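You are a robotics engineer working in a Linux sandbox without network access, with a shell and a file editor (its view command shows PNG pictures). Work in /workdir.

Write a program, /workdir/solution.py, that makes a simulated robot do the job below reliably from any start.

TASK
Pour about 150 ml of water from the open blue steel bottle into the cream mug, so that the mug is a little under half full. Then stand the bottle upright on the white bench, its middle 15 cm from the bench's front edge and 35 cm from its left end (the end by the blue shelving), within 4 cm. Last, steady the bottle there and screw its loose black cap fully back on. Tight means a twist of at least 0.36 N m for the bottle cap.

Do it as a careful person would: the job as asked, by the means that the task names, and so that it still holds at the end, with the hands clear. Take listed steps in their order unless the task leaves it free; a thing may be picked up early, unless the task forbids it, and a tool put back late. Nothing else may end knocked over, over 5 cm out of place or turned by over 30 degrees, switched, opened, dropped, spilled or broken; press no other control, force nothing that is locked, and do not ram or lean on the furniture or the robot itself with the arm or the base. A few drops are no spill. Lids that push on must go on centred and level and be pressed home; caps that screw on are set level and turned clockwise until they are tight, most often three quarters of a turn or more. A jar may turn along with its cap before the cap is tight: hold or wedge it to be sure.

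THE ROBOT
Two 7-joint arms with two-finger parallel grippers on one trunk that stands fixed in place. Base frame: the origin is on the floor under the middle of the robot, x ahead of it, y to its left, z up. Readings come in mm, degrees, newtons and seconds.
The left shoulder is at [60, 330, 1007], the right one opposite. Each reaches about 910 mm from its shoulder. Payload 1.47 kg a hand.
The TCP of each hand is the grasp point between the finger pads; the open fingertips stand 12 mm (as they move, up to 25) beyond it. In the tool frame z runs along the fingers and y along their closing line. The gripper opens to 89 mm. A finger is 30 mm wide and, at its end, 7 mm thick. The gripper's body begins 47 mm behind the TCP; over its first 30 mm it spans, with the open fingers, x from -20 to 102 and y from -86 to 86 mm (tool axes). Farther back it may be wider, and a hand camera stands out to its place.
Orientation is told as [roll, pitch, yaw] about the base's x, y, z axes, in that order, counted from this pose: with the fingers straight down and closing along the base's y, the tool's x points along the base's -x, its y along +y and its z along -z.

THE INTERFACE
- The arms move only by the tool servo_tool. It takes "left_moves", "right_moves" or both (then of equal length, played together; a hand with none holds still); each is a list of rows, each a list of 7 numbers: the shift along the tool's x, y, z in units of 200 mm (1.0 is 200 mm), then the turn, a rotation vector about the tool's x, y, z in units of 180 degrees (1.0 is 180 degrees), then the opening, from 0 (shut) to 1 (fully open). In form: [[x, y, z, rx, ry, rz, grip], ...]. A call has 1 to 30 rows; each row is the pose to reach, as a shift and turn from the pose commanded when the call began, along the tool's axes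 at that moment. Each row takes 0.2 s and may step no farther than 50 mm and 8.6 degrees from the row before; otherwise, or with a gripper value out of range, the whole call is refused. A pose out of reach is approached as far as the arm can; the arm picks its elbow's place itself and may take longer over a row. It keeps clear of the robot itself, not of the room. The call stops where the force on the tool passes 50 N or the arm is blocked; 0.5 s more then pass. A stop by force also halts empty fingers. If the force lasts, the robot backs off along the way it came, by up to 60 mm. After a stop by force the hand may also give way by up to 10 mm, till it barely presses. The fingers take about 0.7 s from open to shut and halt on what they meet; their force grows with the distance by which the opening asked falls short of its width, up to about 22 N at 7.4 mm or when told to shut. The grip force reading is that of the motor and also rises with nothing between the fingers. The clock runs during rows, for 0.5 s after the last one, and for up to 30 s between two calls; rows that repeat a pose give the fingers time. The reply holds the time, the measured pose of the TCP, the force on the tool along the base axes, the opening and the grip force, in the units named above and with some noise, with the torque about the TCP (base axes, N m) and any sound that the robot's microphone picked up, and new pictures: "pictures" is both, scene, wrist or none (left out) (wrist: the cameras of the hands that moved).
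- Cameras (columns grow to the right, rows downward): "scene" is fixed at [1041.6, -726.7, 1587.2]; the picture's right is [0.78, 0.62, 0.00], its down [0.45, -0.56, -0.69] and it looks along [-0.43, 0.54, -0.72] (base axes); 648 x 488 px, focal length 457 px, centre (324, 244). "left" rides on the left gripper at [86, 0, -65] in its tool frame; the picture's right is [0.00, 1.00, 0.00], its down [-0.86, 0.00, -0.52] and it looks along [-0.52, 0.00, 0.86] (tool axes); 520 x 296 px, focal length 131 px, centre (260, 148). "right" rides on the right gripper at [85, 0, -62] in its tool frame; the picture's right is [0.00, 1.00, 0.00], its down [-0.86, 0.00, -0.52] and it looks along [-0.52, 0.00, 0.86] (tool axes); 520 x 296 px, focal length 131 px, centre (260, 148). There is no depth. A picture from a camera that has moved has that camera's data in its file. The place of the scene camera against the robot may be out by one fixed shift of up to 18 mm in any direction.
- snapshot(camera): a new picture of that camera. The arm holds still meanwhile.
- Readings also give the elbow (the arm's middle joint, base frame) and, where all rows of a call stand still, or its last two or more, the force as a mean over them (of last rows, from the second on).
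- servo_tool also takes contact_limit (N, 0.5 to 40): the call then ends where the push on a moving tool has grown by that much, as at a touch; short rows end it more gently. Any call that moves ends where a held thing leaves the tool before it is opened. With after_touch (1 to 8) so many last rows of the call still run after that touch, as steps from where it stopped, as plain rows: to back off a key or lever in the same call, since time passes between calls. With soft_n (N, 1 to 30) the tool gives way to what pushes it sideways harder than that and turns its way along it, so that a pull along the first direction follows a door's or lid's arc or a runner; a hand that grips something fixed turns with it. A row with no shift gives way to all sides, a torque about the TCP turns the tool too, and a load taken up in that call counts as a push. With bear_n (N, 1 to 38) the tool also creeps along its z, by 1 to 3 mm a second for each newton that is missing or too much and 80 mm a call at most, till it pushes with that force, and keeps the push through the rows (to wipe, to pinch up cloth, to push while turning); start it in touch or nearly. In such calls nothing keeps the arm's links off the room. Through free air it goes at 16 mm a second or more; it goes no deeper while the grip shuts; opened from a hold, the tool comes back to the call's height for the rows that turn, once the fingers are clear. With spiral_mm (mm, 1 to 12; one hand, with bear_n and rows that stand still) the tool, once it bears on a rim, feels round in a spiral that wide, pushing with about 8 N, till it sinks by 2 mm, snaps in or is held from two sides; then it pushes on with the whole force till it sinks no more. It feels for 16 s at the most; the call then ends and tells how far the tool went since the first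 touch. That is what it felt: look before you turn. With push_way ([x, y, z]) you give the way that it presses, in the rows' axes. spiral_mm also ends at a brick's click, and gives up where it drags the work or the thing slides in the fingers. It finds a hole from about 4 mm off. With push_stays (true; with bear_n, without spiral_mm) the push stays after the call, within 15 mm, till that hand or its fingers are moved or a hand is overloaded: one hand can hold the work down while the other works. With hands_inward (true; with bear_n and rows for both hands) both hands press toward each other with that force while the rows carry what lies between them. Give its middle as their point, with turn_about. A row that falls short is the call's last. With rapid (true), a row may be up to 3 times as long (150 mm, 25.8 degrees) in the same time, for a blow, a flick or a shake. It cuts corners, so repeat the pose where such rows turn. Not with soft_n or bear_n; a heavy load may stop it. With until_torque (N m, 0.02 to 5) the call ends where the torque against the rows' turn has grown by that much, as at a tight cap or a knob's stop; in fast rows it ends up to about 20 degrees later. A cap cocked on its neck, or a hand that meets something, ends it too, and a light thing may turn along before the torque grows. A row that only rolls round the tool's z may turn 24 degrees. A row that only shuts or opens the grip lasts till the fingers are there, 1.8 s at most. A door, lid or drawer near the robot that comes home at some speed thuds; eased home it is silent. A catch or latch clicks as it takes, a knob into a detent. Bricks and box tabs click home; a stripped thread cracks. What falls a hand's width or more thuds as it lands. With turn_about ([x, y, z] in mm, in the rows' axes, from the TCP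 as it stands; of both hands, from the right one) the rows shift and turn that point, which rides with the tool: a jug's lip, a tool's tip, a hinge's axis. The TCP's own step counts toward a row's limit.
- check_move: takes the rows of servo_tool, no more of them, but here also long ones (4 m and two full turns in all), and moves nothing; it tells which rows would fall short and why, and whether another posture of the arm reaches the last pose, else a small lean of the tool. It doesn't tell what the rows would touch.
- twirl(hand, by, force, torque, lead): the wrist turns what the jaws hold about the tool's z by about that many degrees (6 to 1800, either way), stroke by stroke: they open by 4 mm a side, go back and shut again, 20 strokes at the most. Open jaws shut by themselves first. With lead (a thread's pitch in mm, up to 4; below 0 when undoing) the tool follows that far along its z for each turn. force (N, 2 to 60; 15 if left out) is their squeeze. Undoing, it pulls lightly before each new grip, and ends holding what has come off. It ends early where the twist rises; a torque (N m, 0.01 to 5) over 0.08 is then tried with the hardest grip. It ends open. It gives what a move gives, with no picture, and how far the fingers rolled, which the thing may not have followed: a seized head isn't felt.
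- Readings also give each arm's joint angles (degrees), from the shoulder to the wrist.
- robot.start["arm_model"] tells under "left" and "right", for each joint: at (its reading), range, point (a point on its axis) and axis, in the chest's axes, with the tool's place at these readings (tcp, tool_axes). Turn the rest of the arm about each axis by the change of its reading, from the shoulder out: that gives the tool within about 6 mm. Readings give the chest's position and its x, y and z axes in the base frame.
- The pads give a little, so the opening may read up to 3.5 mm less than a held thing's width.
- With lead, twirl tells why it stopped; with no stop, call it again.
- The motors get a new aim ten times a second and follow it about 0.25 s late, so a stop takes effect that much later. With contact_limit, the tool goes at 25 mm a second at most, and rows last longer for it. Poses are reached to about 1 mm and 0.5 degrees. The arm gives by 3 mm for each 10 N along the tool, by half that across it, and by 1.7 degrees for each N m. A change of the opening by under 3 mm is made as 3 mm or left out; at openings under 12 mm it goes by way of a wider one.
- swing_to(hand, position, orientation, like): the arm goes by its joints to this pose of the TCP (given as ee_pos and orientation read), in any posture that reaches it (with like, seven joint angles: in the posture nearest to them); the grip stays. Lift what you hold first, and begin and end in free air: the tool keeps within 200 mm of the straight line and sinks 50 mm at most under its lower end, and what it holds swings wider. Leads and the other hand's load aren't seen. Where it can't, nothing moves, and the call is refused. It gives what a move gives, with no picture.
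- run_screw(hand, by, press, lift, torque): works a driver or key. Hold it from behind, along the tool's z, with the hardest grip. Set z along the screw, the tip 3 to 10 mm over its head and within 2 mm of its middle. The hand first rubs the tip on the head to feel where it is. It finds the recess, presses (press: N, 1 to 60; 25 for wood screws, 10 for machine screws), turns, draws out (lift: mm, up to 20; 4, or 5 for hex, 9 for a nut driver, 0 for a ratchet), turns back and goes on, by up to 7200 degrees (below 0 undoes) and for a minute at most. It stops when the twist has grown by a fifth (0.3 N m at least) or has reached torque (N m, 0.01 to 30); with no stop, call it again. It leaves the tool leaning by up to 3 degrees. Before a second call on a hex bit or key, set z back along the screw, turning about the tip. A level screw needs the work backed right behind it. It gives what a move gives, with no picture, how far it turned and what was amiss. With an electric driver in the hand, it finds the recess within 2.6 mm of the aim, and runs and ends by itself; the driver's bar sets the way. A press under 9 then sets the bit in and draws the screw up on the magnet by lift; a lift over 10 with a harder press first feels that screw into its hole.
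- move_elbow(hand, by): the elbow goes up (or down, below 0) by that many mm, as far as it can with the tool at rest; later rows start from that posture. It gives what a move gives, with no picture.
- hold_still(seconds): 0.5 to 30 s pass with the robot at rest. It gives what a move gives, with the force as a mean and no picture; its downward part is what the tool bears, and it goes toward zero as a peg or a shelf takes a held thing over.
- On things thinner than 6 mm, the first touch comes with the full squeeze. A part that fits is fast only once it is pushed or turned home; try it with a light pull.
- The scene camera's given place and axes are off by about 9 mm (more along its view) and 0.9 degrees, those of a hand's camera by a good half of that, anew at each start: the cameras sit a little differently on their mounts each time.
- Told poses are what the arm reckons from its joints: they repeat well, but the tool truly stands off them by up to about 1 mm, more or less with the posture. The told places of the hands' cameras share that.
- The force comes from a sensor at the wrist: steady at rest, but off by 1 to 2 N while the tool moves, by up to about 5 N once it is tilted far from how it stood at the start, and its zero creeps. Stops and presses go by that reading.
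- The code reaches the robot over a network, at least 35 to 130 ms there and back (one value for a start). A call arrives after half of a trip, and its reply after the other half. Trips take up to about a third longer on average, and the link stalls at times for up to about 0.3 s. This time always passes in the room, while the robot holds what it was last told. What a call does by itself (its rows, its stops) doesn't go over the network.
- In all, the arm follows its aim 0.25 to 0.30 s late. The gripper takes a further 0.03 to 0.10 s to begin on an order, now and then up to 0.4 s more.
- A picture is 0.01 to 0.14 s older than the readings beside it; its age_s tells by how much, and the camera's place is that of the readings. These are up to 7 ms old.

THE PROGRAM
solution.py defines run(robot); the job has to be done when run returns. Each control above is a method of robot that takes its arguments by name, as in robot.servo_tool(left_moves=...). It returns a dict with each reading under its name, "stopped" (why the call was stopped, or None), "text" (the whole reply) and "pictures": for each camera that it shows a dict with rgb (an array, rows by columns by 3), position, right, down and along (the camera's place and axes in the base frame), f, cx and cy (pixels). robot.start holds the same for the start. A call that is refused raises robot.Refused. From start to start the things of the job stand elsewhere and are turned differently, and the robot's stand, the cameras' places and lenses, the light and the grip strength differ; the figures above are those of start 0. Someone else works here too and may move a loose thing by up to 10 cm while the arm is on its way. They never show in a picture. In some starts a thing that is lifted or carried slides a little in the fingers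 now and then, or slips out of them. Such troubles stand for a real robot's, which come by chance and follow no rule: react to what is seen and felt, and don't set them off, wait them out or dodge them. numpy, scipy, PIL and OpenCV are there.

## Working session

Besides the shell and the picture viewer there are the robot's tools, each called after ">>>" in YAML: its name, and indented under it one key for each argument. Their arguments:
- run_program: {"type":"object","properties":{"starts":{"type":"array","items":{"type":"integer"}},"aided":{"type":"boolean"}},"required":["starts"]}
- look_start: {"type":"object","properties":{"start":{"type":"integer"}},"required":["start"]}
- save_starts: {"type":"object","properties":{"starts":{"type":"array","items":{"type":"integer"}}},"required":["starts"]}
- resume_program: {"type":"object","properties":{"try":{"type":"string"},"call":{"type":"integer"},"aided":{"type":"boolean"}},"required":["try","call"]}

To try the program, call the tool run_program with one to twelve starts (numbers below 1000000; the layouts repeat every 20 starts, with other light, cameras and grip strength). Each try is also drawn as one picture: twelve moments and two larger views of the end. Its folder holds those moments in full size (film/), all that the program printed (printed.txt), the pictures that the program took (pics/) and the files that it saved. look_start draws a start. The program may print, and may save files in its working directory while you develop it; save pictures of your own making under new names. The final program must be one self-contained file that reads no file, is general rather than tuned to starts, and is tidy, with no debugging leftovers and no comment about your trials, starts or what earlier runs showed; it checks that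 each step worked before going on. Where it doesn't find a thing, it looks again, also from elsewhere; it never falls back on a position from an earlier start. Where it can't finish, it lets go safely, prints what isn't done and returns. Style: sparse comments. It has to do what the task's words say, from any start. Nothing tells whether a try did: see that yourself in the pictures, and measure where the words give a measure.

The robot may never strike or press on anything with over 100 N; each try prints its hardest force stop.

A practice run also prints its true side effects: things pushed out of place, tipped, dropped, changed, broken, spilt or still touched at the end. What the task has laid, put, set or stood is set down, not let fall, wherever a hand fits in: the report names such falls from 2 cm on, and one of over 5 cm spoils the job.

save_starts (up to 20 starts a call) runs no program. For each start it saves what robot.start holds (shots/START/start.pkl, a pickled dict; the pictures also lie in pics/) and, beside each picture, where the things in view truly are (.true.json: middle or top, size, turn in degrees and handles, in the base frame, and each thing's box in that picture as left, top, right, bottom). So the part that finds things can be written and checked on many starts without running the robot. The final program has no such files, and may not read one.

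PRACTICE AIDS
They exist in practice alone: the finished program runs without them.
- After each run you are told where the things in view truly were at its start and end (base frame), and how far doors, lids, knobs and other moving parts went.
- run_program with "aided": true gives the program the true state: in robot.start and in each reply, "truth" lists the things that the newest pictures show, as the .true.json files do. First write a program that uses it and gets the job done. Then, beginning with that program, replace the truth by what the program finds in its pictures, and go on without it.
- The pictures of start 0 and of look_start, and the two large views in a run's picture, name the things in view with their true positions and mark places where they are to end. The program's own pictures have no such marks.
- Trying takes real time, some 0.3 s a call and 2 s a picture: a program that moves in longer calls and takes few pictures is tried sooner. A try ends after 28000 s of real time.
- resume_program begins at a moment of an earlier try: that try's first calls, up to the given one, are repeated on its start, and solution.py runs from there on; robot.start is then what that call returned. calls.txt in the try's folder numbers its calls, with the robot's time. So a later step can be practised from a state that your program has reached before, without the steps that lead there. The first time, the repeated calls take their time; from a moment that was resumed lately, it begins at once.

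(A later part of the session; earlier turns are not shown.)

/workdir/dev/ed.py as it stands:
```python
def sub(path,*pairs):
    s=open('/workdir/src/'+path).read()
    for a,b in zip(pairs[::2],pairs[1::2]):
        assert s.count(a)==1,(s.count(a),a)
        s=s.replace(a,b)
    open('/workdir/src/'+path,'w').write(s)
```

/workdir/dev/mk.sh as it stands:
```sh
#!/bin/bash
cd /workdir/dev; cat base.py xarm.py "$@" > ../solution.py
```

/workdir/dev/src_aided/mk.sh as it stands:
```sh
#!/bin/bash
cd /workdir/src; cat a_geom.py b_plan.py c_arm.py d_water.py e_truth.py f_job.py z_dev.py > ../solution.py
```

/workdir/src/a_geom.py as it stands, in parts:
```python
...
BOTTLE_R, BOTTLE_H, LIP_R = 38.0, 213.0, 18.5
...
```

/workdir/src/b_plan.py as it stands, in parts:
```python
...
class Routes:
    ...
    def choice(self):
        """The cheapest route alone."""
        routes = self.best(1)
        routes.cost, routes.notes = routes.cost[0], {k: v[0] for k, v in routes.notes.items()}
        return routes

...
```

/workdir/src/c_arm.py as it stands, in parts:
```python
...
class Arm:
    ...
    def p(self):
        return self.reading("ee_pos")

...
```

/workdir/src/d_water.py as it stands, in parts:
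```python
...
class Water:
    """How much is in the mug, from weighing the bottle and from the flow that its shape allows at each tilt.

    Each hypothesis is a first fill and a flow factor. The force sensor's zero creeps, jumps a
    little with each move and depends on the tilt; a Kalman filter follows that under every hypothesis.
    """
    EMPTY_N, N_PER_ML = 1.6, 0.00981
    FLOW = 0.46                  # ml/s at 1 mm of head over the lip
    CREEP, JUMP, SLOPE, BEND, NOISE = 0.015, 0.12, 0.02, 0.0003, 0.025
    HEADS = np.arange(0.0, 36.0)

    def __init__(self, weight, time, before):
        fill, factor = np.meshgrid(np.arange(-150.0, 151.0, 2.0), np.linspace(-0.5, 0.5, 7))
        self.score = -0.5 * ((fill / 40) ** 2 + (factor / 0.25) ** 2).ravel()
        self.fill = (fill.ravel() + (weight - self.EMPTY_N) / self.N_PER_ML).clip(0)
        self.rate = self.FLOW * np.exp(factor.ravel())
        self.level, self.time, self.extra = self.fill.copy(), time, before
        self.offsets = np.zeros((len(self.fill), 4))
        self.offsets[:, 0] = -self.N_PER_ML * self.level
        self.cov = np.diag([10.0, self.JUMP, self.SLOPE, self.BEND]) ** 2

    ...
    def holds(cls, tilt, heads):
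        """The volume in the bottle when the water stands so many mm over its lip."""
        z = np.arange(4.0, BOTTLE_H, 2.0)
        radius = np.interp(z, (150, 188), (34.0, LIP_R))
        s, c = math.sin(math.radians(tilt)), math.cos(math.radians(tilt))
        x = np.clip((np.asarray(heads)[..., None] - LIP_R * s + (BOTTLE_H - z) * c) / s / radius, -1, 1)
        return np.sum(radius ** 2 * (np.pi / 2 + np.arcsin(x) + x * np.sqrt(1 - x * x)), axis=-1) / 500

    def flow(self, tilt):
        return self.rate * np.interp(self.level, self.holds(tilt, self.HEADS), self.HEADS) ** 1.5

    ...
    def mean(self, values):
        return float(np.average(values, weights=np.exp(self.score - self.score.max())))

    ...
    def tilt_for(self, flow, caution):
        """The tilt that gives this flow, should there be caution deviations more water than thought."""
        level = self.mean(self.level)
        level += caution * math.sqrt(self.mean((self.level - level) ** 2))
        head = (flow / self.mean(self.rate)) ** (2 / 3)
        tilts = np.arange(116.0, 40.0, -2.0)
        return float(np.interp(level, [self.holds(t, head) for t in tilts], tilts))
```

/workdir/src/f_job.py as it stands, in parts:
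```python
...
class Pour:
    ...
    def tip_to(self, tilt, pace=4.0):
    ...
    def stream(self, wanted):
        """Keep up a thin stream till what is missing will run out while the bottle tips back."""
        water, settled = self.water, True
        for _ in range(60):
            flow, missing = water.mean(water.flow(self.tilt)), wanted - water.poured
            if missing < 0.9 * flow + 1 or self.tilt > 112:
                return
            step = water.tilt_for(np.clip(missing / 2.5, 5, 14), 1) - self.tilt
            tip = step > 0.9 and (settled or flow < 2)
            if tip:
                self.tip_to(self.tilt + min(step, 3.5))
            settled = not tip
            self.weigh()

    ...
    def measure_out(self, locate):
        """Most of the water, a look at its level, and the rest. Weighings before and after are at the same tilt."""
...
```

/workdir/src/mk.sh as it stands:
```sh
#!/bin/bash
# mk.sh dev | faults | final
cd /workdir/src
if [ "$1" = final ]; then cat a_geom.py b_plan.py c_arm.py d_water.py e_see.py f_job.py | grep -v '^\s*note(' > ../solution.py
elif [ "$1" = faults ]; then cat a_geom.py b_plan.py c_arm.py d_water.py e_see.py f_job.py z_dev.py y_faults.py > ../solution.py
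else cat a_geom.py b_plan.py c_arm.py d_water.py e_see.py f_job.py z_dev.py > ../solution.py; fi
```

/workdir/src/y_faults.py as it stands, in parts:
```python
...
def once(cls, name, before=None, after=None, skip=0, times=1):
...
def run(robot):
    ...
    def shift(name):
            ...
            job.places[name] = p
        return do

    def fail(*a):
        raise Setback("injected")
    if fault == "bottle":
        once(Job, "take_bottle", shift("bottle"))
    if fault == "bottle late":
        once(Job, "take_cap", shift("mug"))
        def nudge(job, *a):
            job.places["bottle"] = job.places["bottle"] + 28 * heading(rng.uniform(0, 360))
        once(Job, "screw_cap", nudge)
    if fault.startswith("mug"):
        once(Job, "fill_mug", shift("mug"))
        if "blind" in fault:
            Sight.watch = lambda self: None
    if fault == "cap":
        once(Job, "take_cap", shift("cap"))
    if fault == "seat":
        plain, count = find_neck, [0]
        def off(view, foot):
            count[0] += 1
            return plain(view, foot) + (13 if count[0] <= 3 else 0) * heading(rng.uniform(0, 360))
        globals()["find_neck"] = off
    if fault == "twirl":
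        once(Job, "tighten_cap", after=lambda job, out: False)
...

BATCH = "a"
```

```bash
cd /workdir; PYTHONPATH=/workdir/dev python3 - <<'EOF'
from ed import sub
sub('d_water.py',
'EMPTY_N, N_PER_ML = 1.6, 0.00981','EMPTY_N, N_PER_ML = 1.53, 0.00981',
'FLOW = 0.46                  # ml/s at 1 mm of head over the lip','FLOW = 4.0                   # ml/s for each mm of head over the lip',
'0.015, 0.12, 0.02, 0.0003, 0.025','0.015, 0.16, 0.02, 0.0003, 0.02',
'(34.0, LIP_R))','(BOTTLE_R, LIP_R))',
'self.HEADS), self.HEADS) ** 1.5','self.HEADS), self.HEADS)',
'head = (flow / self.mean(self.rate)) ** (2 / 3)','head = flow / self.mean(self.rate)',
'(factor / 0.25) ** 2','(factor / 0.2) ** 2',
)
EOF
cat > dev/wloop.py <<'EOF'
import sys, math, numpy as np
src=''.join(open('/workdir/src/'+f).read() for f in ['a_geom.py','b_plan.py','c_arm.py','d_water.py','e_see.py','f_job.py'])
G={}; exec(src,G); G['note']=lambda *a:None
from wfit import table
VAR={'fit':(38,.76,5.05,336),'p15':(39,1.5,1.97,358),'r34':(34,.63,5,281),'slow':(34,1.5,.6,300),'lin':(38,1,4,337)}
def wide(r):
    tilts=np.arange(20,125.1,1.0); heads=np.arange(0,40.1,1.0); z=np.arange(4.5,213,1.0); rad=np.interp(z,(150,188),(r,18.5)); T=[]
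    for t in tilts:
        s,c=math.sin(math.radians(t)),math.cos(math.radians(t)); x=np.clip((heads[:,None]-18.5*s+(213-z)*c)/s/rad,-1,1)
        T.append(np.sum(rad**2*(np.pi/2+np.arcsin(x)+x*np.sqrt(1-x*x)),-1)/1000)
    return tilts,heads,np.array(T)
TAB={k:wide(v[0]) for k,v in VAR.items()}
class Sim:
    def __init__(s,var,dfill,seed,blind):
        s.rng=np.random.default_rng(seed); s.r,s.p,s.k,f=VAR[var]; s.tab=TAB[var]; s.fill=s.level=f+dfill; s.t=0; s.a=0; s.blind=blind
        s.off=s.rng.normal(0,.2); s.jump=s.rng.choice([.07,.08,.1,.1,.16,.25]); s.j=0; s.slope=s.rng.normal(0,.012); s.zero=s.rng.normal(0,2); s.peak=0
        s.weight=4.84+dfill*.00981+s.rng.normal(0,.1); s.link=s; s.calls=0
    @property
    def last(s): return {'time':s.t+.25}
    @property
    def R(s): return np.array([[0,0,0],[0,0,0],[math.cos(math.radians(s.a)),0,0]])
    def adv(s,dt,to=None):
        n=max(1,round(dt/.05)); a0=s.a
        for i in range(n):
            a=(a0 if to is None else a0+(to-a0)*(i+.5)/n)+s.off
            if a>21:
                j=int(a-20); f=a-20-j; V=s.tab[2][j]*(1-f)+s.tab[2][j+1]*f; q=s.k*np.interp(s.level,V,s.tab[1])**s.p; s.level-=q*dt/n; s.peak=max(s.peak,q)
        s.t+=dt; s.zero+=s.rng.normal(0,.008*dt**.5)
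        if to is not None: s.a=to
    def follow(s,poses):
        s.adv(s.rng.uniform(.5,.75)); s.adv(.2*len(poses),max(poses[-1]+s.rng.normal(0,.2),0)); s.j=s.rng.normal(0,s.jump); s.calls+=1
    def weigh(s):
        s.adv(1.05); s.calls+=1; return s.level*.00981+s.zero+s.j+s.slope*s.a+s.rng.normal(0,.014)
class P(G['Pour']):
    def pose(self,t): return t
    def look(self,locate,tilt):
        self.tip_to(tilt); s=self.arm; v=s.fill-s.level
        return None if s.blind or v<28 else v+s.rng.normal(0,1.2)
def one(var,df,seed,blind):
    s=Sim(var,df,seed,blind); p=P(s,{'side':1,'yaw':0.},s.weight,0.); p.measure_out(None); return s.fill-s.level,s.t,s.peak,p.water.poured
if __name__=='__main__':
    N=int(sys.argv[1])
    for blind in (0,1):
      for var in VAR:
        for df in ((0,) if var!='fit' else (0,-100,100,200)):
            o=np.array([one(var,df,i,blind) for i in range(N)])
            print('blind' if blind else 'gauge',var,df,'poured %.0f sd %.1f min %.0f max %.0f'%(o[:,0].mean(),o[:,0].std(),o[:,0].min(),o[:,0].max()),'t %.0f peak %.0f/%.0f'%(o[:,1].mean(),o[:,2].mean(),o[:,2].max()),flush=True)
EOF
cd dev; time OMP_NUM_THREADS=1 python3 wloop.py 20
```

```text
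gauge fit 0 poured 149 sd 3.0 min 143 max 153 t 144 peak 12/14
gauge fit -100 poured 148 sd 2.7 min 143 max 152 t 180 peak 12/15
gauge fit 100 poured 149 sd 2.6 min 144 max 154 t 137 peak 12/14
gauge fit 200 poured 149 sd 2.9 min 143 max 154 t 137 peak 12/14
gauge p15 0 poured 148 sd 2.2 min 145 max 152 t 121 peak 15/19
gauge r34 0 poured 147 sd 2.4 min 143 max 150 t 173 peak 11/12
gauge slow 0 poured 147 sd 4.4 min 142 max 163 t 122 peak 9/10
gauge lin 0 poured 148 sd 2.3 min 143 max 153 t 140 peak 14/16
blind fit 0 poured 149 sd 4.6 min 136 max 156 t 135 peak 12/15
blind fit -100 poured 146 sd 4.0 min 138 max 155 t 171 peak 12/15
blind fit 100 poured 148 sd 5.2 min 137 max 155 t 123 peak 12/15
blind fit 200 poured 146 sd 5.6 min 136 max 156 t 124 peak 12/15
blind p15 0 poured 155 sd 3.8 min 149 max 163 t 126 peak 15/19
blind r34 0 poured 140 sd 6.6 min 128 max 151 t 132 peak 11/12
blind slow 0 poured 151 sd 9.5 min 121 max 166 t 120 peak 9/10
blind lin 0 poured 150 sd 4.7 min 139 max 157 t 143 peak 14/17
real	0m49.651s
user	0m49.209s
sys	0m0.097s
```

```bash
cd /workdir/dev; cat > wl2.py <<'EOF'
from wloop import *
import sys
for seed in (1,2):
    s=Sim('fit',0,seed,0); p=P(s,{'side':1,'yaw':0.},s.weight,0.)
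    G['note']=lambda *a: print('%s %.0f a%.1f true %.0f est %.0f |'%(a[0][5:6],s.t,s.a,s.fill-s.level,p.water.poured),end=' ') if a[0]!='POUR move' else None
    p.measure_out(None); print('\n')
EOF
python3 wl2.py
```

```text
w 6 a54.3 true 0 est 0 | w 8 a64.4 true 0 est 0 | w 11 a74.8 true 0 est 0 | w 13 a73.1 true 0 est 0 | w 15 a74.4 true 0 est 0 | w 17 a73.3 true 0 est 0 | w 19 a76.5 true 0 est 0 | w 21 a79.9 true 0 est 0 | w 23 a82.8 true 0 est 4 | w 24 a82.8 true 0 est 2 | w 26 a84.2 true 11 est 14 | w 27 a84.2 true 19 est 27 | w 28 a84.2 true 24 est 33 | w 29 a84.2 true 28 est 36 | w 30 a85.5 true 43 est 51 | w 32 a85.5 true 51 est 59 | w 33 a85.5 true 58 est 65 | w 34 a85.5 true 62 est 69 | w 36 a86.2 true 73 est 80 | w 37 a86.2 true 79 est 85 | w 38 a86.9 true 91 est 99 | w 39 a86.9 true 98 est 106 | w 40 a86.9 true 103 est 110 | w 42 a86.9 true 106 est 113 | w 43 a86.9 true 108 est 115 | w 44 a86.9 true 110 est 117 | w 45 a86.9 true 110 est 118 | w 46 a86.9 true 111 est 119 | w 47 a86.9 true 111 est 120 | w 48 a86.9 true 111 est 120 | w 49 a86.9 true 111 est 120 | w 50 a86.9 true 111 est 120 | w 51 a86.9 true 111 est 121 | w 52 a86.9 true 111 est 121 | w 53 a86.9 true 111 est 121 | w 54 a86.9 true 111 est 121 | w 55 a86.9 true 111 est 121 | w 56 a86.9 true 111 est 121 | w 57 a86.9 true 111 est 121 | w 58 a86.9 true 111 est 121 | w 59 a86.9 true 111 est 121 | w 60 a86.9 true 111 est 121 | w 61 a86.9 true 111 est 121 | w 63 a86.9 true 111 est 121 | w 64 a86.9 true 111 est 121 | w 65 a86.9 true 111 est 121 | w 66 a86.9 true 111 est 121 | w 67 a86.9 true 111 est 121 | w 68 a86.9 true 111 est 121 | w 69 a86.9 true 111 est 121 | w 70 a86.9 true 111 est 121 | w 71 a86.9 true 111 est 121 | w 72 a86.9 true 111 est 121 | w 73 a86.9 true 111 est 121 | w 74 a86.9 true 111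 est 121 | w 75 a86.9 true 111 est 121 | w 76 a86.9 true 111 est 121 | w 77 a86.9 true 111 est 121 | w 78 a86.9 true 111 est 121 | w 79 a86.9 true 111 est 121 | w 80 a86.9 true 111 est 121 | w 81 a86.9 true 111 est 121 | w 82 a86.9 true 111 est 121 | w 84 a86.9 true 111 est 121 | w 85 a86.9 true 111 est 121 | w 86 a86.9 true 111 est 121 | w 89 a74.4 true 111 est 120 | w 91 a73.3 true 111 est 119 | w 93 a74.3 true 111 est 118 | w 94 a73.2 true 111 est 118 | u 97 a44.0 true 111 est 118 | w 100 a63.0 true 111 est 112 | w 103 a72.7 true 111 est 112 | w 107 a82.6 true 111 est 111 | w 109 a82.0 true 111 est 111 | w 111 a83.0 true 111 est 111 | w 112 a81.9 true 111 est 111 | w 114 a85.7 true 111 est 111 | w 116 a88.3 true 122 est 123 | w 117 a88.3 true 130 est 130 | w 118 a88.3 true 136 est 136 | w 119 a88.3 true 140 est 139 | w 120 a88.3 true 143 est 142 | w 121 a88.3 true 145 est 143 | w 122 a88.3 true 146 est 145 | w 124 a88.3 true 147 est 146 | w 125 a88.3 true 147 est 146 | w 126 a88.3 true 147 est 147 | w 127 a88.3 true 147 est 147 | w 128 a88.3 true 147 est 147 | w 129 a88.3 true 147 est 147 | w 130 a88.3 true 147 est 147 | w 131 a88.3 true 147 est 147 | w 132 a88.3 true 147 est 147 | w 133 a88.3 true 147 est 147 | w 134 a88.3 true 147 est 147 | w 135 a88.3 true 147 est 147 | w 136 a88.3 true 147 est 147 | w 137 a88.3 true 147 est 148 | w 138 a88.3 true 147 est 148 | w 139 a88.3 true 147 est 148 | w 140 a88.3 true 147 est 148 | w 141 a88.3 true 147 est 148 | w 142 a88.3 true 147 est 148 | w 143 a88.3 true 147 est 148 | w 145 a88.3 true 147 est 148 | w 146 a88.3 true 147 est 148 | w 147 a88.3 true 147 est 148 | w 148 a88.3 true 147 est 148 | w 149 a88.3 true 147 est 148 | w 150 a88.3 true 147 est 148 | w 151 a88.3 true 147 est 148 | w 152 a88.3 true 147 est 148 | w 153 a88.3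 true 147 est 148 | w 154 a88.3 true 147 est 148 | w 155 a88.3 true 147 est 148 | w 156 a88.3 true 147 est 148 | w 157 a88.3 true 147 est 148 | w 158 a88.3 true 147 est 148 | w 159 a88.3 true 147 est 148 | w 160 a88.3 true 147 est 148 | w 161 a88.3 true 147 est 148 | w 162 a88.3 true 147 est 148 | w 163 a88.3 true 147 est 148 | w 164 a88.3 true 147 est 148 | w 166 a88.3 true 147 est 148 | w 167 a88.3 true 147 est 148 | w 168 a88.3 true 147 est 148 | w 169 a88.3 true 147 est 148 | w 170 a88.3 true 147 est 148 | w 171 a88.3 true 147 est 148 | w 172 a88.3 true 147 est 148 | w 173 a88.3 true 147 est 148 | w 174 a88.3 true 147 est 148 | w 175 a88.3 true 147 est 148 | w 176 a88.3 true 147 est 148 | w 177 a88.3 true 147 est 148 | w 180 a82.8 true 147 est 148 | w 182 a82.1 true 147 est 148 | w 183 a82.9 true 147 est 148 | w 185 a82.3 true 147 est 148 | u 189 a44.1 true 147 est 148 | 

w 6 a54.0 true 0 est 0 | w 8 a63.9 true 0 est 0 | w 11 a74.1 true 0 est 0 | w 13 a72.9 true 0 est 0 | w 15 a74.3 true 0 est 0 | w 17 a73.1 true 0 est 0 | w 19 a76.5 true 0 est 0 | w 21 a79.7 true 0 est 0 | w 23 a82.7 true 0 est 7 | w 24 a82.7 true 0 est 4 | w 25 a84.0 true 9 est 15 | w 26 a84.0 true 16 est 16 | w 28 a84.0 true 21 est 22 | w 29 a84.8 true 33 est 34 | w 30 a84.8 true 39 est 42 | w 31 a84.8 true 44 est 47 | w 33 a86.0 true 59 est 62 | w 34 a86.0 true 67 est 71 | w 35 a86.0 true 73 est 77 | w 37 a86.9 true 88 est 90 | w 38 a86.9 true 95 est 98 | w 40 a86.9 true 100 est 103 | w 41 a86.9 true 104 est 107 | w 42 a86.9 true 107 est 110 | w 43 a86.9 true 108 est 112 | w 44 a86.9 true 110 est 113 | w 45 a86.9 true 110 est 114 | w 46 a86.9 true 110 est 115 | w 47 a86.9 true 111 est 115 | w 48 a86.9 true 111 est 115 | w 49 a86.9 true 111 est 115 | w 50 a86.9 true 111 est 115 | w 51 a86.9 true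 111 est 116 | w 52 a86.9 true 111 est 116 | w 53 a86.9 true 111 est 116 | w 54 a86.9 true 111 est 116 | w 55 a86.9 true 111 est 116 | w 56 a86.9 true 111 est 116 | w 57 a86.9 true 111 est 116 | w 58 a86.9 true 111 est 116 | w 59 a86.9 true 111 est 116 | w 61 a86.9 true 111 est 116 | w 62 a86.9 true 111 est 116 | w 63 a86.9 true 111 est 116 | w 64 a86.9 true 111 est 116 | w 65 a86.9 true 111 est 116 | w 66 a86.9 true 111 est 116 | w 67 a86.9 true 111 est 116 | w 68 a86.9 true 111 est 116 | w 69 a86.9 true 111 est 116 | w 70 a86.9 true 111 est 116 | w 71 a86.9 true 111 est 116 | w 72 a86.9 true 111 est 116 | w 73 a86.9 true 111 est 116 | w 74 a86.9 true 111 est 116 | w 75 a86.9 true 111 est 116 | w 76 a86.9 true 111 est 116 | w 77 a86.9 true 111 est 116 | w 78 a86.9 true 111 est 116 | w 79 a86.9 true 111 est 116 | w 80 a86.9 true 111 est 116 | w 82 a86.9 true 111 est 116 | w 83 a86.9 true 111 est 116 | w 84 a86.9 true 111 est 116 | w 85 a86.9 true 111 est 116 | w 86 a86.9 true 111 est 116 | w 89 a73.8 true 111 est 116 | w 91 a73.0 true 111 est 115 | w 93 a74.3 true 111 est 115 | w 95 a72.8 true 111 est 115 | u 98 a43.9 true 111 est 115 | w 101 a62.8 true 111 est 113 | w 103 a72.8 true 111 est 113 | w 107 a83.0 true 111 est 112 | w 109 a81.5 true 111 est 112 | w 110 a83.2 true 111 est 112 | w 112 a82.3 true 111 est 112 | w 114 a85.7 true 111 est 112 | w 116 a88.4 true 122 est 125 | w 117 a88.4 true 131 est 133 | w 118 a88.4 true 137 est 139 | w 119 a88.4 true 142 est 143 | w 121 a88.4 true 145 est 146 | w 122 a88.4 true 147 est 148 | w 123 a88.4 true 149 est 149 | w 125 a83.1 true 149 est 149 | w 127 a81.9 true 149 est 149 | w 129 a83.2 true 149 est 149 | w 131 a81.7 true 149 est 149 | u 134 a44.1 true 149 est 149 | 
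```

```bash
cd /workdir; PYTHONPATH=/workdir/dev python3 - <<'EOF'
from ed import sub
sub('f_job.py',
'if missing < 0.9 * flow + 1 or self.tilt > 112:','if missing < max(1.1 * flow, 4) or self.tilt > 112:',
'np.clip(missing / 2.5, 5, 14)','np.clip(missing / 2.5, 8, 14)',
)
EOF
cd dev; time OMP_NUM_THREADS=1 python3 wloop.py 30
```

```text
gauge fit 0 poured 149 sd 2.6 min 144 max 155 t 106 peak 12/14
gauge fit -100 poured 150 sd 3.5 min 144 max 156 t 113 peak 12/14
gauge fit 100 poured 149 sd 2.4 min 144 max 156 t 101 peak 12/14
gauge fit 200 poured 149 sd 2.8 min 143 max 156 t 118 peak 12/13
gauge p15 0 poured 149 sd 3.2 min 144 max 160 t 92 peak 15/22
gauge r34 0 poured 147 sd 2.8 min 143 max 155 t 140 peak 10/12
gauge slow 0 poured 146 sd 2.6 min 142 max 150 t 96 peak 9/11
gauge lin 0 poured 149 sd 2.4 min 145 max 158 t 99 peak 13/16
blind fit 0 poured 148 sd 5.2 min 138 max 161 t 108 peak 12/14
blind fit -100 poured 147 sd 6.0 min 136 max 160 t 108 peak 12/14
blind fit 100 poured 147 sd 4.3 min 140 max 158 t 105 peak 12/14
blind fit 200 poured 146 sd 5.6 min 135 max 157 t 108 peak 12/13
blind p15 0 poured 153 sd 5.8 min 143 max 171 t 95 peak 15/19
blind r34 0 poured 139 sd 6.1 min 125 max 151 t 119 peak 10/12
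blind slow 0 poured 145 sd 7.9 min 124 max 163 t 93 peak 9/10
blind lin 0 poured 148 sd 5.2 min 137 max 160 t 102 peak 13/16
real	0m53.566s
user	0m52.725s
sys	0m0.046s
```

```bash
cd /workdir; PYTHONPATH=/workdir/dev python3 - <<'EOF'
from ed import sub
sub('f_job.py',
'''tip = step > 0.9 and (settled or flow < 2)
            if tip:
                self.tip_to(self.tilt + min(step, 3.5))''','''tip = flow < 2 or (settled and step > 0.9)
            if tip:
                self.tip_to(self.tilt + np.clip(step, 0.9, 3.5))''',
)
EOF
cd dev; time OMP_NUM_THREADS=1 python3 wloop.py 30; cd ..; src/mk.sh dev
```

```text
gauge fit 0 poured 152 sd 4.1 min 147 max 162 t 90 peak 12/14
gauge fit -100 poured 151 sd 3.7 min 145 max 157 t 92 peak 12/14
gauge fit 100 poured 151 sd 4.5 min 145 max 161 t 87 peak 12/14
gauge fit 200 poured 152 sd 4.2 min 146 max 162 t 90 peak 12/13
gauge p15 0 poured 151 sd 4.1 min 144 max 164 t 88 peak 15/19
gauge r34 0 poured 148 sd 3.2 min 143 max 154 t 91 peak 10/11
gauge slow 0 poured 149 sd 4.1 min 143 max 159 t 93 peak 9/11
gauge lin 0 poured 151 sd 3.4 min 147 max 159 t 90 peak 13/16
blind fit 0 poured 151 sd 6.0 min 137 max 165 t 90 peak 12/14
blind fit -100 poured 150 sd 7.6 min 127 max 164 t 93 peak 12/14
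blind fit 100 poured 151 sd 6.8 min 137 max 166 t 88 peak 12/14
blind fit 200 poured 148 sd 4.6 min 139 max 160 t 89 peak 12/13
blind p15 0 poured 154 sd 5.7 min 144 max 173 t 89 peak 15/19
blind r34 0 poured 142 sd 6.1 min 129 max 154 t 90 peak 10/11
blind slow 0 poured 145 sd 8.5 min 124 max 161 t 91 peak 9/10
blind lin 0 poured 151 sd 6.3 min 138 max 168 t 90 peak 13/16
real	0m37.112s
user	0m36.892s
sys	0m0.075s
```

```bash
cd /workdir; PYTHONPATH=/workdir/dev python3 - <<'EOF'
from ed import sub
sub('f_job.py','max(1.1 * flow, 4)','max(1.4 * flow, 5)')
EOF
cd dev; time OMP_NUM_THREADS=1 python3 wloop.py 30 | head -8; cd ..; src/mk.sh dev
```

```text
gauge fit 0 poured 150 sd 3.9 min 145 max 161 t 89 peak 12/14
gauge fit -100 poured 151 sd 3.8 min 145 max 157 t 92 peak 12/14
gauge fit 100 poured 151 sd 4.7 min 144 max 160 t 89 peak 12/14
gauge fit 200 poured 151 sd 4.5 min 144 max 160 t 90 peak 12/15
gauge p15 0 poured 150 sd 3.0 min 146 max 158 t 89 peak 15/19
gauge r34 0 poured 147 sd 3.4 min 142 max 153 t 93 peak 10/11
gauge slow 0 poured 148 sd 4.0 min 142 max 159 t 95 peak 9/11
gauge lin 0 poured 150 sd 4.0 min 144 max 161 t 90 peak 13/16
Traceback (most recent call last):
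  File "/workdir/dev/wloop.py", line 47, in <module>
    print('blind' if blind else 'gauge',var,df,'poured %.0f sd %.1f min %.0f max %.0f'%(o[:,0].mean(),o[:,0].std(),o[:,0].min(),o[:,0].max()),'t %.0f peak %.0f/%.0f'%(o[:,1].mean(),o[:,2].mean(),o[:,2].max()),flush=True)
    ~~~~~^^^^^^^^^^^^^^^^^^^^^^^^^^^^^^^^^^^^^^^^^^^^^^^^^^^^^^^^^^^^^^^^^^^^^^^^^^^^^^^^^^^^^^^^^^^^^^^^^^^^^^^^^^^^^^^^^^^^^^^^^^^^^^^^^^^^^^^^^^^^^^^^^^^^^^^^^^^^^^^^^^^^^^^^^^^^^^^^^^^^^^^^^^^^^^^^^^^^^^^^^^^^^^^^^^^
BrokenPipeError: [Errno 32] Broken pipe
Exception ignored on flushing sys.stdout:
BrokenPipeError: [Errno 32] Broken pipe

real	0m19.993s
user	0m19.943s
sys	0m0.044s
```

```bash
cd /workdir; PYTHONPATH=/workdir/dev python3 - <<'EOF'
from ed import sub
sub('y_faults.py',
'once(Job, "take_cap", shift("mug"))','once(Job, "fetch_cap", shift("mug"))',
'once(Job, "take_cap", shift("cap"))','once(Job, "fetch_cap", shift("cap"))',
'BATCH = "a"','BATCH = "b"')
EOF
src/mk.sh faults; python3 -c "import ast;ast.parse(open('solution.py').read())"
```

```text
(no output)
```

>>> run_program:
  starts: [5000,5001,5002,5003,5004,5005,5006,5007,5008,5009,5010,5011]
  aided: true

```text
start 5000: the program ran to its end; ended at 406 s after 286 calls; force stops 0; side effects: none; picture: runs/027_start5000/film.png
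truly, at the start (base frame, mm): steel water bottle middle [591.0, -17.0, 866.0], turned 103.0 degrees; mug middle [576.0, -208.0, 807.0], turned -16.0 degrees; white bench front top [635.0, -20.0, 760.0], turned -90.0 degrees; bottle cap middle [570.0, 100.0, 769.0], turned -90.0 degrees
truly, at the end (base frame, mm): steel water bottle middle [651.0, 203.0, 866.0], turned 132.0 degrees; mug middle [576.0, -208.0, 807.0], turned -16.0 degrees; white bench front top [635.0, -20.0, 760.0], turned -90.0 degrees; boot tongue middle [864.0, -283.0, 868.0], turned to -0.0 degrees (shut 0.0, open 75.0); boot upper middle [869.0, -281.0, 827.0], turned -86.0 degrees; bottle cap middle [651.0, 203.0, 968.0], turned -49.0 degrees; pen middle [810.0, -60.0, 765.0], turned -10.0 degrees
truly, parts that move: detector switch slides from 0 (shut) to 16 (open) mm: 0 at the start, 0 to 0 on the way, 0 at the end; boot tongue turns from 0 (shut) to 75 (open) degrees: -0 at the start, -0 to -0 on the way, -0 at the end; count key slides from 0 (shut) to 6 (open) mm: -0 at the start, -0 to -0 on the way, -0 at the end; zero key slides from 0 (shut) to 6 (open) mm: -0 at the start, -0 to -0 on the way, -0 at the end
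FAULT off spot
Setback: the bottle is off its spot.
Done: about 150 ml poured.

start 5001: the program ran to its end; ended at 349 s after 248 calls; force stops 0; side effects: none; picture: runs/027_start5001/film.png
truly, at the start (base frame, mm): steel water bottle middle [618.0, -125.0, 866.0], turned -135.0 degrees; mug middle [681.0, -431.0, 807.0], turned -3.0 degrees; white bench front top [635.0, -70.0, 760.0], turned -90.0 degrees; bottle cap middle [570.0, 50.0, 769.0], turned -90.0 degrees
truly, at the end (base frame, mm): steel water bottle middle [651.0, 148.0, 866.0], turned -126.0 degrees; mug middle [681.0, -431.0, 807.0], turned -3.0 degrees; white bench front top [635.0, -70.0, 760.0], turned -90.0 degrees; boot tongue middle [864.0, -333.0, 868.0], turned to -0.0 degrees (shut 0.0, open 75.0); count key middle [860.0, -535.0, 816.0], slid to -0.0 (shut 0.0, open 6.0); zero key middle [860.0, -567.0, 816.0], slid to -0.0 (shut 0.0, open 6.0); boot upper middle [868.0, -331.0, 827.0], turned -86.0 degrees
truly, parts that move: boot tongue turns from 0 (shut) to 75 (open) degrees: -0 at the start, -0 to -0 on the way, -0 at the end; detector switch slides from 0 (shut) to 16 (open) mm: 0 at the start, 0 to 0 on the way, 0 at the end; count key slides from 0 (shut) to 6 (open) mm: -0 at the start, -0 to -0 on the way, -0 at the end; zero key slides from 0 (shut) to 6 (open) mm: -0 at the start, -0 to -0 on the way, -0 at the end
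FAULT mug blind
Setback: the mug has moved.
Done: about 154 ml poured.

start 5002: the program ran to its end; ended at 443 s after 314 calls; force stops 0; side effects: none; picture: runs/027_start5002/film.png
truly, at the start (base frame, mm): steel water bottle middle [632.0, 78.0, 866.0], turned -147.0 degrees; mug middle [555.0, -202.0, 807.0], turned -30.0 degrees; white bench front top [585.0, -20.0, 760.0], turned -90.0 degrees; bottle cap middle [520.0, 100.0, 769.0], turned -90.0 degrees
truly, at the end (base frame, mm): steel water bottle middle [598.0, 201.0, 866.0], turned -151.0 degrees; mug middle [555.0, -202.0, 807.0], turned -30.0 degrees; white bench front top [585.0, -20.0, 760.0], turned -90.0 degrees; boot tongue middle [814.0, -283.0, 868.0], turned to -0.0 degrees (shut 0.0, open 75.0); bottle cap middle [598.0, 201.0, 968.0], turned -55.0 degrees; boot upper middle [819.0, -281.0, 827.0], turned -86.0 degrees; pen middle [760.0, -60.0, 765.0], turned -10.0 degrees
truly, parts that move: detector switch slides from 0 (shut) to 16 (open) mm: 0 at the start, 0 to 0 on the way, 0 at the end; boot tongue turns from 0 (shut) to 75 (open) degrees: -0 at the start, -0 to -0 on the way, -0 at the end; count key slides from 0 (shut) to 6 (open) mm: -0 at the start, -0 to -0 on the way, -0 at the end; zero key slides from 0 (shut) to 6 (open) mm: -0 at the start, -0 to -0 on the way, -0 at the end
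FAULT bottle late
Setback: the bottle is not in sight.
Setback: the left arm was stopped: stopped in row 6 (left hand): the held thing left the tool; the commanded pose is now the measured one.
Done: about 147 ml poured.

start 5003: the program ran to its end; ended at 418 s after 298 calls; force stops 0; side effects: none; picture: runs/027_start5003/film.png
truly, at the start (base frame, mm): steel water bottle middle [645.0, -23.0, 866.0], turned -150.0 degrees; mug middle [660.0, -174.0, 807.0], turned -39.0 degrees; white bench front top [635.0, -20.0, 760.0], turned -90.0 degrees; bottle cap middle [570.0, 100.0, 769.0], turned -90.0 degrees
truly, at the end (base frame, mm): steel water bottle middle [650.0, 202.0, 866.0], turned -108.0 degrees; mug middle [660.0, -174.0, 807.0], turned -39.0 degrees; white bench front top [635.0, -20.0, 760.0], turned -90.0 degrees; boot tongue middle [864.0, -283.0, 868.0], turned to -0.0 degrees (shut 0.0, open 75.0); boot upper middle [869.0, -281.0, 827.0], turned -86.0 degrees; pen middle [810.0, -60.0, 765.0], turned -10.0 degrees; bottle cap middle [650.0, 202.0, 968.0], turned -47.0 degrees; detector switch middle [868.0, 50.0, 796.0], slid to 0.0 (shut 0.0, open 16.0)
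truly, parts that move: detector switch slides from 0 (shut) to 16 (open) mm: 0 at the start, 0 to 0 on the way, 0 at the end; boot tongue turns from 0 (shut) to 75 (open) degrees: -0 at the start, -0 to -0 on the way, -0 at the end; count key slides from 0 (shut) to 6 (open) mm: -0 at the start, -0 to -0 on the way, -0 at the end; zero key slides from 0 (shut) to 6 (open) mm: -0 at the start, -0 to -0 on the way, -0 at the end
FAULT mug
Setback: the mug has moved.
Setback: the cap has moved.
Setback: the cap has moved.
Done: about 149 ml poured.

start 5004: the program ran to its end; ended at 1311 s after 1011 calls; force stops 0; side effects: none; picture: runs/027_start5004/film.png
truly, at the start (base frame, mm): steel water bottle middle [775.0, -38.0, 866.0], turned -87.0 degrees; mug middle [677.0, -182.0, 807.0], turned 96.0 degrees; white bench front top [685.0, -70.0, 760.0], turned -90.0 degrees
truly, at the end (base frame, mm): steel water bottle middle [703.0, 152.0, 866.0], turned -51.0 degrees; mug middle [677.0, -182.0, 807.0], turned 96.0 degrees; white bench front top [685.0, -70.0, 760.0], turned -90.0 degrees; boot tongue middle [914.0, -333.0, 868.0], turned to -0.0 degrees (shut 0.0, open 75.0); bottle cap middle [768.0, 13.0, 783.0], turned -94.0 degrees; pen middle [860.0, -110.0, 765.0], turned -10.0 degrees; boot upper middle [918.0, -331.0, 827.0], turned -86.0 degrees; detector switch middle [918.0, 0.0, 796.0], slid to 0.0 (shut 0.0, open 16.0)
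truly, parts that move: detector switch slides from 0 (shut) to 16 (open) mm: 0 at the start, 0 to 0 on the way, 0 at the end; boot tongue turns from 0 (shut) to 75 (open) degrees: -0 at the start, -0 to -0 on the way, -0 at the end; count key slides from 0 (shut) to 6 (open) mm: -0 at the start, -0 to -0 on the way, -0 at the end
FAULT seat
Setback: the bottle slid in the fingers.
Setback: the bottle slid in the fingers.
Setback: the left arm was stopped: stopped in row 8 (left hand): the held thing left the tool; the commanded pose is now the measured one.
Setback: the cap was not found.
Setback: the cap was not found.
Setback: the cap was not found.
Setback: the cap was not found.
Setback: the cap was not found.
Setback: the cap was not found.
Not done: screwing the cap on.

start 5005: the program ran to its end; ended at 638 s after 456 calls; force stops 0; side effects: none; picture: runs/027_start5005/film.png
truly, at the start (base frame, mm): steel water bottle middle [782.0, 44.0, 866.0], turned 179.0 degrees; mug middle [622.0, -129.0, 807.0], turned 29.0 degrees; white bench front top [685.0, -20.0, 760.0], turned -90.0 degrees
truly, at the end (base frame, mm): steel water bottle middle [700.0, 200.0, 866.0], turned 180.0 degrees; mug middle [622.0, -129.0, 807.0], turned 29.0 degrees; white bench front top [685.0, -20.0, 760.0], turned -90.0 degrees; bottle cap middle [700.0, 200.0, 968.0], turned 21.0 degrees; boot tongue middle [914.0, -283.0, 868.0], turned to -0.0 degrees (shut 0.0, open 75.0); pen middle [860.0, -60.0, 765.0], turned -10.0 degrees; boot upper middle [919.0, -281.0, 827.0], turned -86.0 degrees
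truly, parts that move: detector switch slides from 0 (shut) to 16 (open) mm: 0 at the start, 0 to 0 on the way, 0 at the end; boot tongue turns from 0 (shut) to 75 (open) degrees: -0 at the start, -0 to -0 on the way, -0 at the end; count key slides from 0 (shut) to 6 (open) mm: -0 at the start, -0 to -0 on the way, -0 at the end
FAULT calls
Setback: injected.
Setback: injected.
Done: about 150 ml poured.

start 5006: the program ran to its end; ended at 346 s after 249 calls; force stops 0; side effects: none; picture: runs/027_start5006/film.png
truly, at the start (base frame, mm): steel water bottle middle [564.0, -194.0, 866.0], turned 103.0 degrees; mug middle [666.0, -200.0, 807.0], turned 89.0 degrees; white bench front top [635.0, -70.0, 760.0], turned -90.0 degrees
truly, at the end (base frame, mm): steel water bottle middle [650.0, 150.0, 866.0], turned 115.0 degrees; mug middle [666.0, -200.0, 807.0], turned 89.0 degrees; white bench front top [635.0, -70.0, 760.0], turned -90.0 degrees; boot tongue middle [864.0, -333.0, 868.0], turned to -0.0 degrees (shut 0.0, open 75.0); boot upper middle [868.0, -331.0, 827.0], turned -86.0 degrees; pen middle [810.0, -110.0, 765.0], turned -10.0 degrees; bottle cap middle [650.0, 150.0, 968.0], turned -56.0 degrees; detector switch middle [868.0, 0.0, 796.0], slid to 0.0 (shut 0.0, open 16.0)
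truly, parts that move: boot tongue turns from 0 (shut) to 75 (open) degrees: -0 at the start, -0 to -0 on the way, -0 at the end; detector switch slides from 0 (shut) to 16 (open) mm: 0 at the start, 0 to 0 on the way, 0 at the end; count key slides from 0 (shut) to 6 (open) mm: -0 at the start, -0 to -0 on the way, -0 at the end; zero key slides from 0 (shut) to 6 (open) mm: -0 at the start, -0 to -0 on the way, -0 at the end
FAULT cap
Setback: the cap has moved.
Done: about 148 ml poured.

start 5007: the program ran to its end; ended at 683 s after 523 calls; force stops 0; side effects: none; picture: runs/027_start5007/film.png
truly, at the start (base frame, mm): steel water bottle middle [592.0, -77.0, 866.0], turned -163.0 degrees; mug middle [756.0, 98.0, 807.0], turned 71.0 degrees; white bench front top [685.0, 30.0, 760.0], turned -90.0 degrees
truly, at the end (base frame, mm): steel water bottle middle [701.0, 251.0, 866.0], turned -153.0 degrees; mug middle [756.0, 98.0, 807.0], turned 71.0 degrees; white bench front top [685.0, 30.0, 760.0], turned -90.0 degrees; bottle cap middle [701.0, 251.0, 968.0], turned -43.0 degrees; nail brush middle [855.0, 250.0, 777.0], turned -66.0 degrees; sponge middle [858.0, 390.0, 776.0]; sticker backing card middle [865.0, 110.0, 761.0], turned -90.0 degrees; detector test piece middle [890.0, 520.0, 764.0], turned -10.0 degrees; detector switch middle [918.0, 100.0, 796.0], slid to 0.0 (shut 0.0, open 16.0)
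truly, parts that move: boot tongue turns from 0 (shut) to 75 (open) degrees: -0 at the start, -0 to -0 on the way, -0 at the end; detector switch slides from 0 (shut) to 16 (open) mm: 0 at the start, 0 to 0 on the way, 0 at the end
FAULT calls
Setback: injected.
Setback: injected.
Setback: injected.
Done: about 149 ml poured.

start 5008: the program ran to its end; ended at 548 s after 391 calls; force stops 0; side effects: none; picture: runs/027_start5008/film.png
truly, at the start (base frame, mm): steel water bottle middle [519.0, 1.0, 866.0], turned -174.0 degrees; mug middle [513.0, -269.0, 807.0], turned -154.0 degrees; white bench front top [585.0, -20.0, 760.0], turned -90.0 degrees; bottle cap middle [520.0, 100.0, 769.0], turned -90.0 degrees
truly, at the end (base frame, mm): steel water bottle middle [598.0, 201.0, 866.0], turned -150.0 degrees; mug middle [513.0, -269.0, 807.0], turned -154.0 degrees; white bench front top [585.0, -20.0, 760.0], turned -90.0 degrees; boot tongue middle [814.0, -283.0, 868.0], turned to -0.0 degrees (shut 0.0, open 75.0); boot upper middle [819.0, -281.0, 827.0], turned -86.0 degrees; bottle cap middle [598.0, 201.0, 968.0], turned -68.0 degrees; pen middle [760.0, -60.0, 765.0], turned -10.0 degrees
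truly, parts that move: detector switch slides from 0 (shut) to 16 (open) mm: 0 at the start, 0 to 0 on the way, 0 at the end; boot tongue turns from 0 (shut) to 75 (open) degrees: -0 at the start, -0 to -0 on the way, -0 at the end; count key slides from 0 (shut) to 6 (open) mm: -0 at the start, -0 to -0 on the way, -0 at the end; zero key slides from 0 (shut) to 6 (open) mm: -0 at the start, -0 to -0 on the way, -0 at the end
FAULT calls
Setback: injected.
Setback: injected.
Done: about 149 ml poured.

start 5009: the program ran to its end; ended at 648 s after 429 calls; force stops 0; side effects: none; picture: runs/027_start5009/film.png
truly, at the start (base frame, mm): steel water bottle middle [720.0, -141.0, 866.0], turned 74.0 degrees; mug middle [688.0, -435.0, 807.0], turned -142.0 degrees; white bench front top [635.0, -20.0, 760.0], turned -90.0 degrees; bottle cap middle [570.0, 100.0, 769.0], turned -90.0 degrees
truly, at the end (base frame, mm): steel water bottle middle [651.0, 200.0, 866.0], turned 102.0 degrees; mug middle [688.0, -435.0, 807.0], turned -142.0 degrees; white bench front top [635.0, -20.0, 760.0], turned -90.0 degrees; boot tongue middle [864.0, -283.0, 868.0], turned to -0.0 degrees (shut 0.0, open 75.0); count key middle [860.0, -485.0, 816.0], slid to -0.0 (shut 0.0, open 6.0); zero key middle [860.0, -517.0, 816.0], slid to -0.0 (shut 0.0, open 6.0); boot upper middle [869.0, -281.0, 827.0], turned -86.0 degrees; bottle cap middle [651.0, 199.0, 968.0], turned -77.0 degrees
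truly, parts that move: boot tongue turns from 0 (shut) to 75 (open) degrees: -0 at the start, -0 to -0 on the way, -0 at the end; detector switch slides from 0 (shut) to 16 (open) mm: 0 at the start, 0 to 0 on the way, 0 at the end; count key slides from 0 (shut) to 6 (open) mm: -0 at the start, -0 to -0 on the way, -0 at the end; zero key slides from 0 (shut) to 6 (open) mm: -0 at the start, -0 to -0 on the way, -0 at the end
FAULT twirl
Setback: the bottle slid in the fingers.
Setback: the cap did not run down its thread.
Done: about 149 ml poured.

start 5010: the program ran to its end; ended at 651 s after 463 calls; force stops 0; side effects: none; picture: runs/027_start5010/film.png
truly, at the start (base frame, mm): steel water bottle middle [638.0, -61.0, 866.0], turned -3.0 degrees; mug middle [644.0, -201.0, 807.0], turned 168.0 degrees; white bench front top [635.0, 30.0, 760.0], turned -90.0 degrees; bottle cap middle [570.0, 150.0, 769.0], turned -90.0 degrees
truly, at the end (base frame, mm): steel water bottle middle [652.0, 249.0, 866.0], turned 48.0 degrees; mug middle [644.0, -201.0, 807.0], turned 168.0 degrees; white bench front top [635.0, 30.0, 760.0], turned -90.0 degrees; boot tongue middle [864.0, -233.0, 868.0], turned to -0.0 degrees (shut 0.0, open 75.0); boot upper middle [869.0, -231.0, 827.0], turned -86.0 degrees; count key middle [860.0, -435.0, 816.0], slid to -0.0 (shut 0.0, open 6.0); bottle cap middle [652.0, 249.0, 968.0], turned -25.0 degrees; zero key middle [860.0, -467.0, 816.0], slid to -0.0 (shut 0.0, open 6.0); pen middle [810.0, -10.0, 765.0], turned -10.0 degrees
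truly, parts that move: boot tongue turns from 0 (shut) to 75 (open) degrees: -0 at the start, -0 to -0 on the way, -0 at the end; detector switch slides from 0 (shut) to 16 (open) mm: 0 at the start, 0 to 0 on the way, 0 at the end; count key slides from 0 (shut) to 6 (open) mm: -0 at the start, -0 to -0 on the way, -0 at the end; zero key slides from 0 (shut) to 6 (open) mm: -0 at the start, -0 to -0 on the way, -0 at the end
FAULT hold
Setback: injected.
Setback: the bottle slid in the fingers.
Setback: injected.
Done: about 148 ml poured.

start 5011: the program ran to its end; ended at 381 s after 276 calls; force stops 0; side effects: none; picture: runs/027_start5011/film.png
truly, at the start (base frame, mm): steel water bottle middle [606.0, -52.0, 866.0], turned -40.0 degrees; mug middle [721.0, -200.0, 807.0], turned 88.0 degrees; white bench front top [635.0, -20.0, 760.0], turned -90.0 degrees
truly, at the end (base frame, mm): steel water bottle middle [650.0, 201.0, 866.0], turned -5.0 degrees; mug middle [721.0, -200.0, 807.0], turned 88.0 degrees; white bench front top [635.0, -20.0, 760.0], turned -90.0 degrees; bottle cap middle [650.0, 201.0, 968.0], turned -39.0 degrees; sponge middle [808.0, 340.0, 776.0]; nail brush middle [805.0, 200.0, 777.0], turned -66.0 degrees; detector test piece middle [840.0, 470.0, 764.0], turned -10.0 degrees; sticker backing card middle [815.0, 60.0, 761.0], turned -90.0 degrees
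truly, parts that move: boot tongue turns from 0 (shut) to 75 (open) degrees: -0 at the start, -0 to -0 on the way, -0 at the end; detector switch slides from 0 (shut) to 16 (open) mm: 0 at the start, 0 to 0 on the way, 0 at the end; count key slides from 0 (shut) to 6 (open) mm: -0 at the start, -0 to -0 on the way, -0 at the end; zero key slides from 0 (shut) to 6 (open) mm: -0 at the start, -0 to -0 on the way, -0 at the end
FAULT bottle
Setback: the bottle is not in sight.
Done: about 148 ml poured.
```

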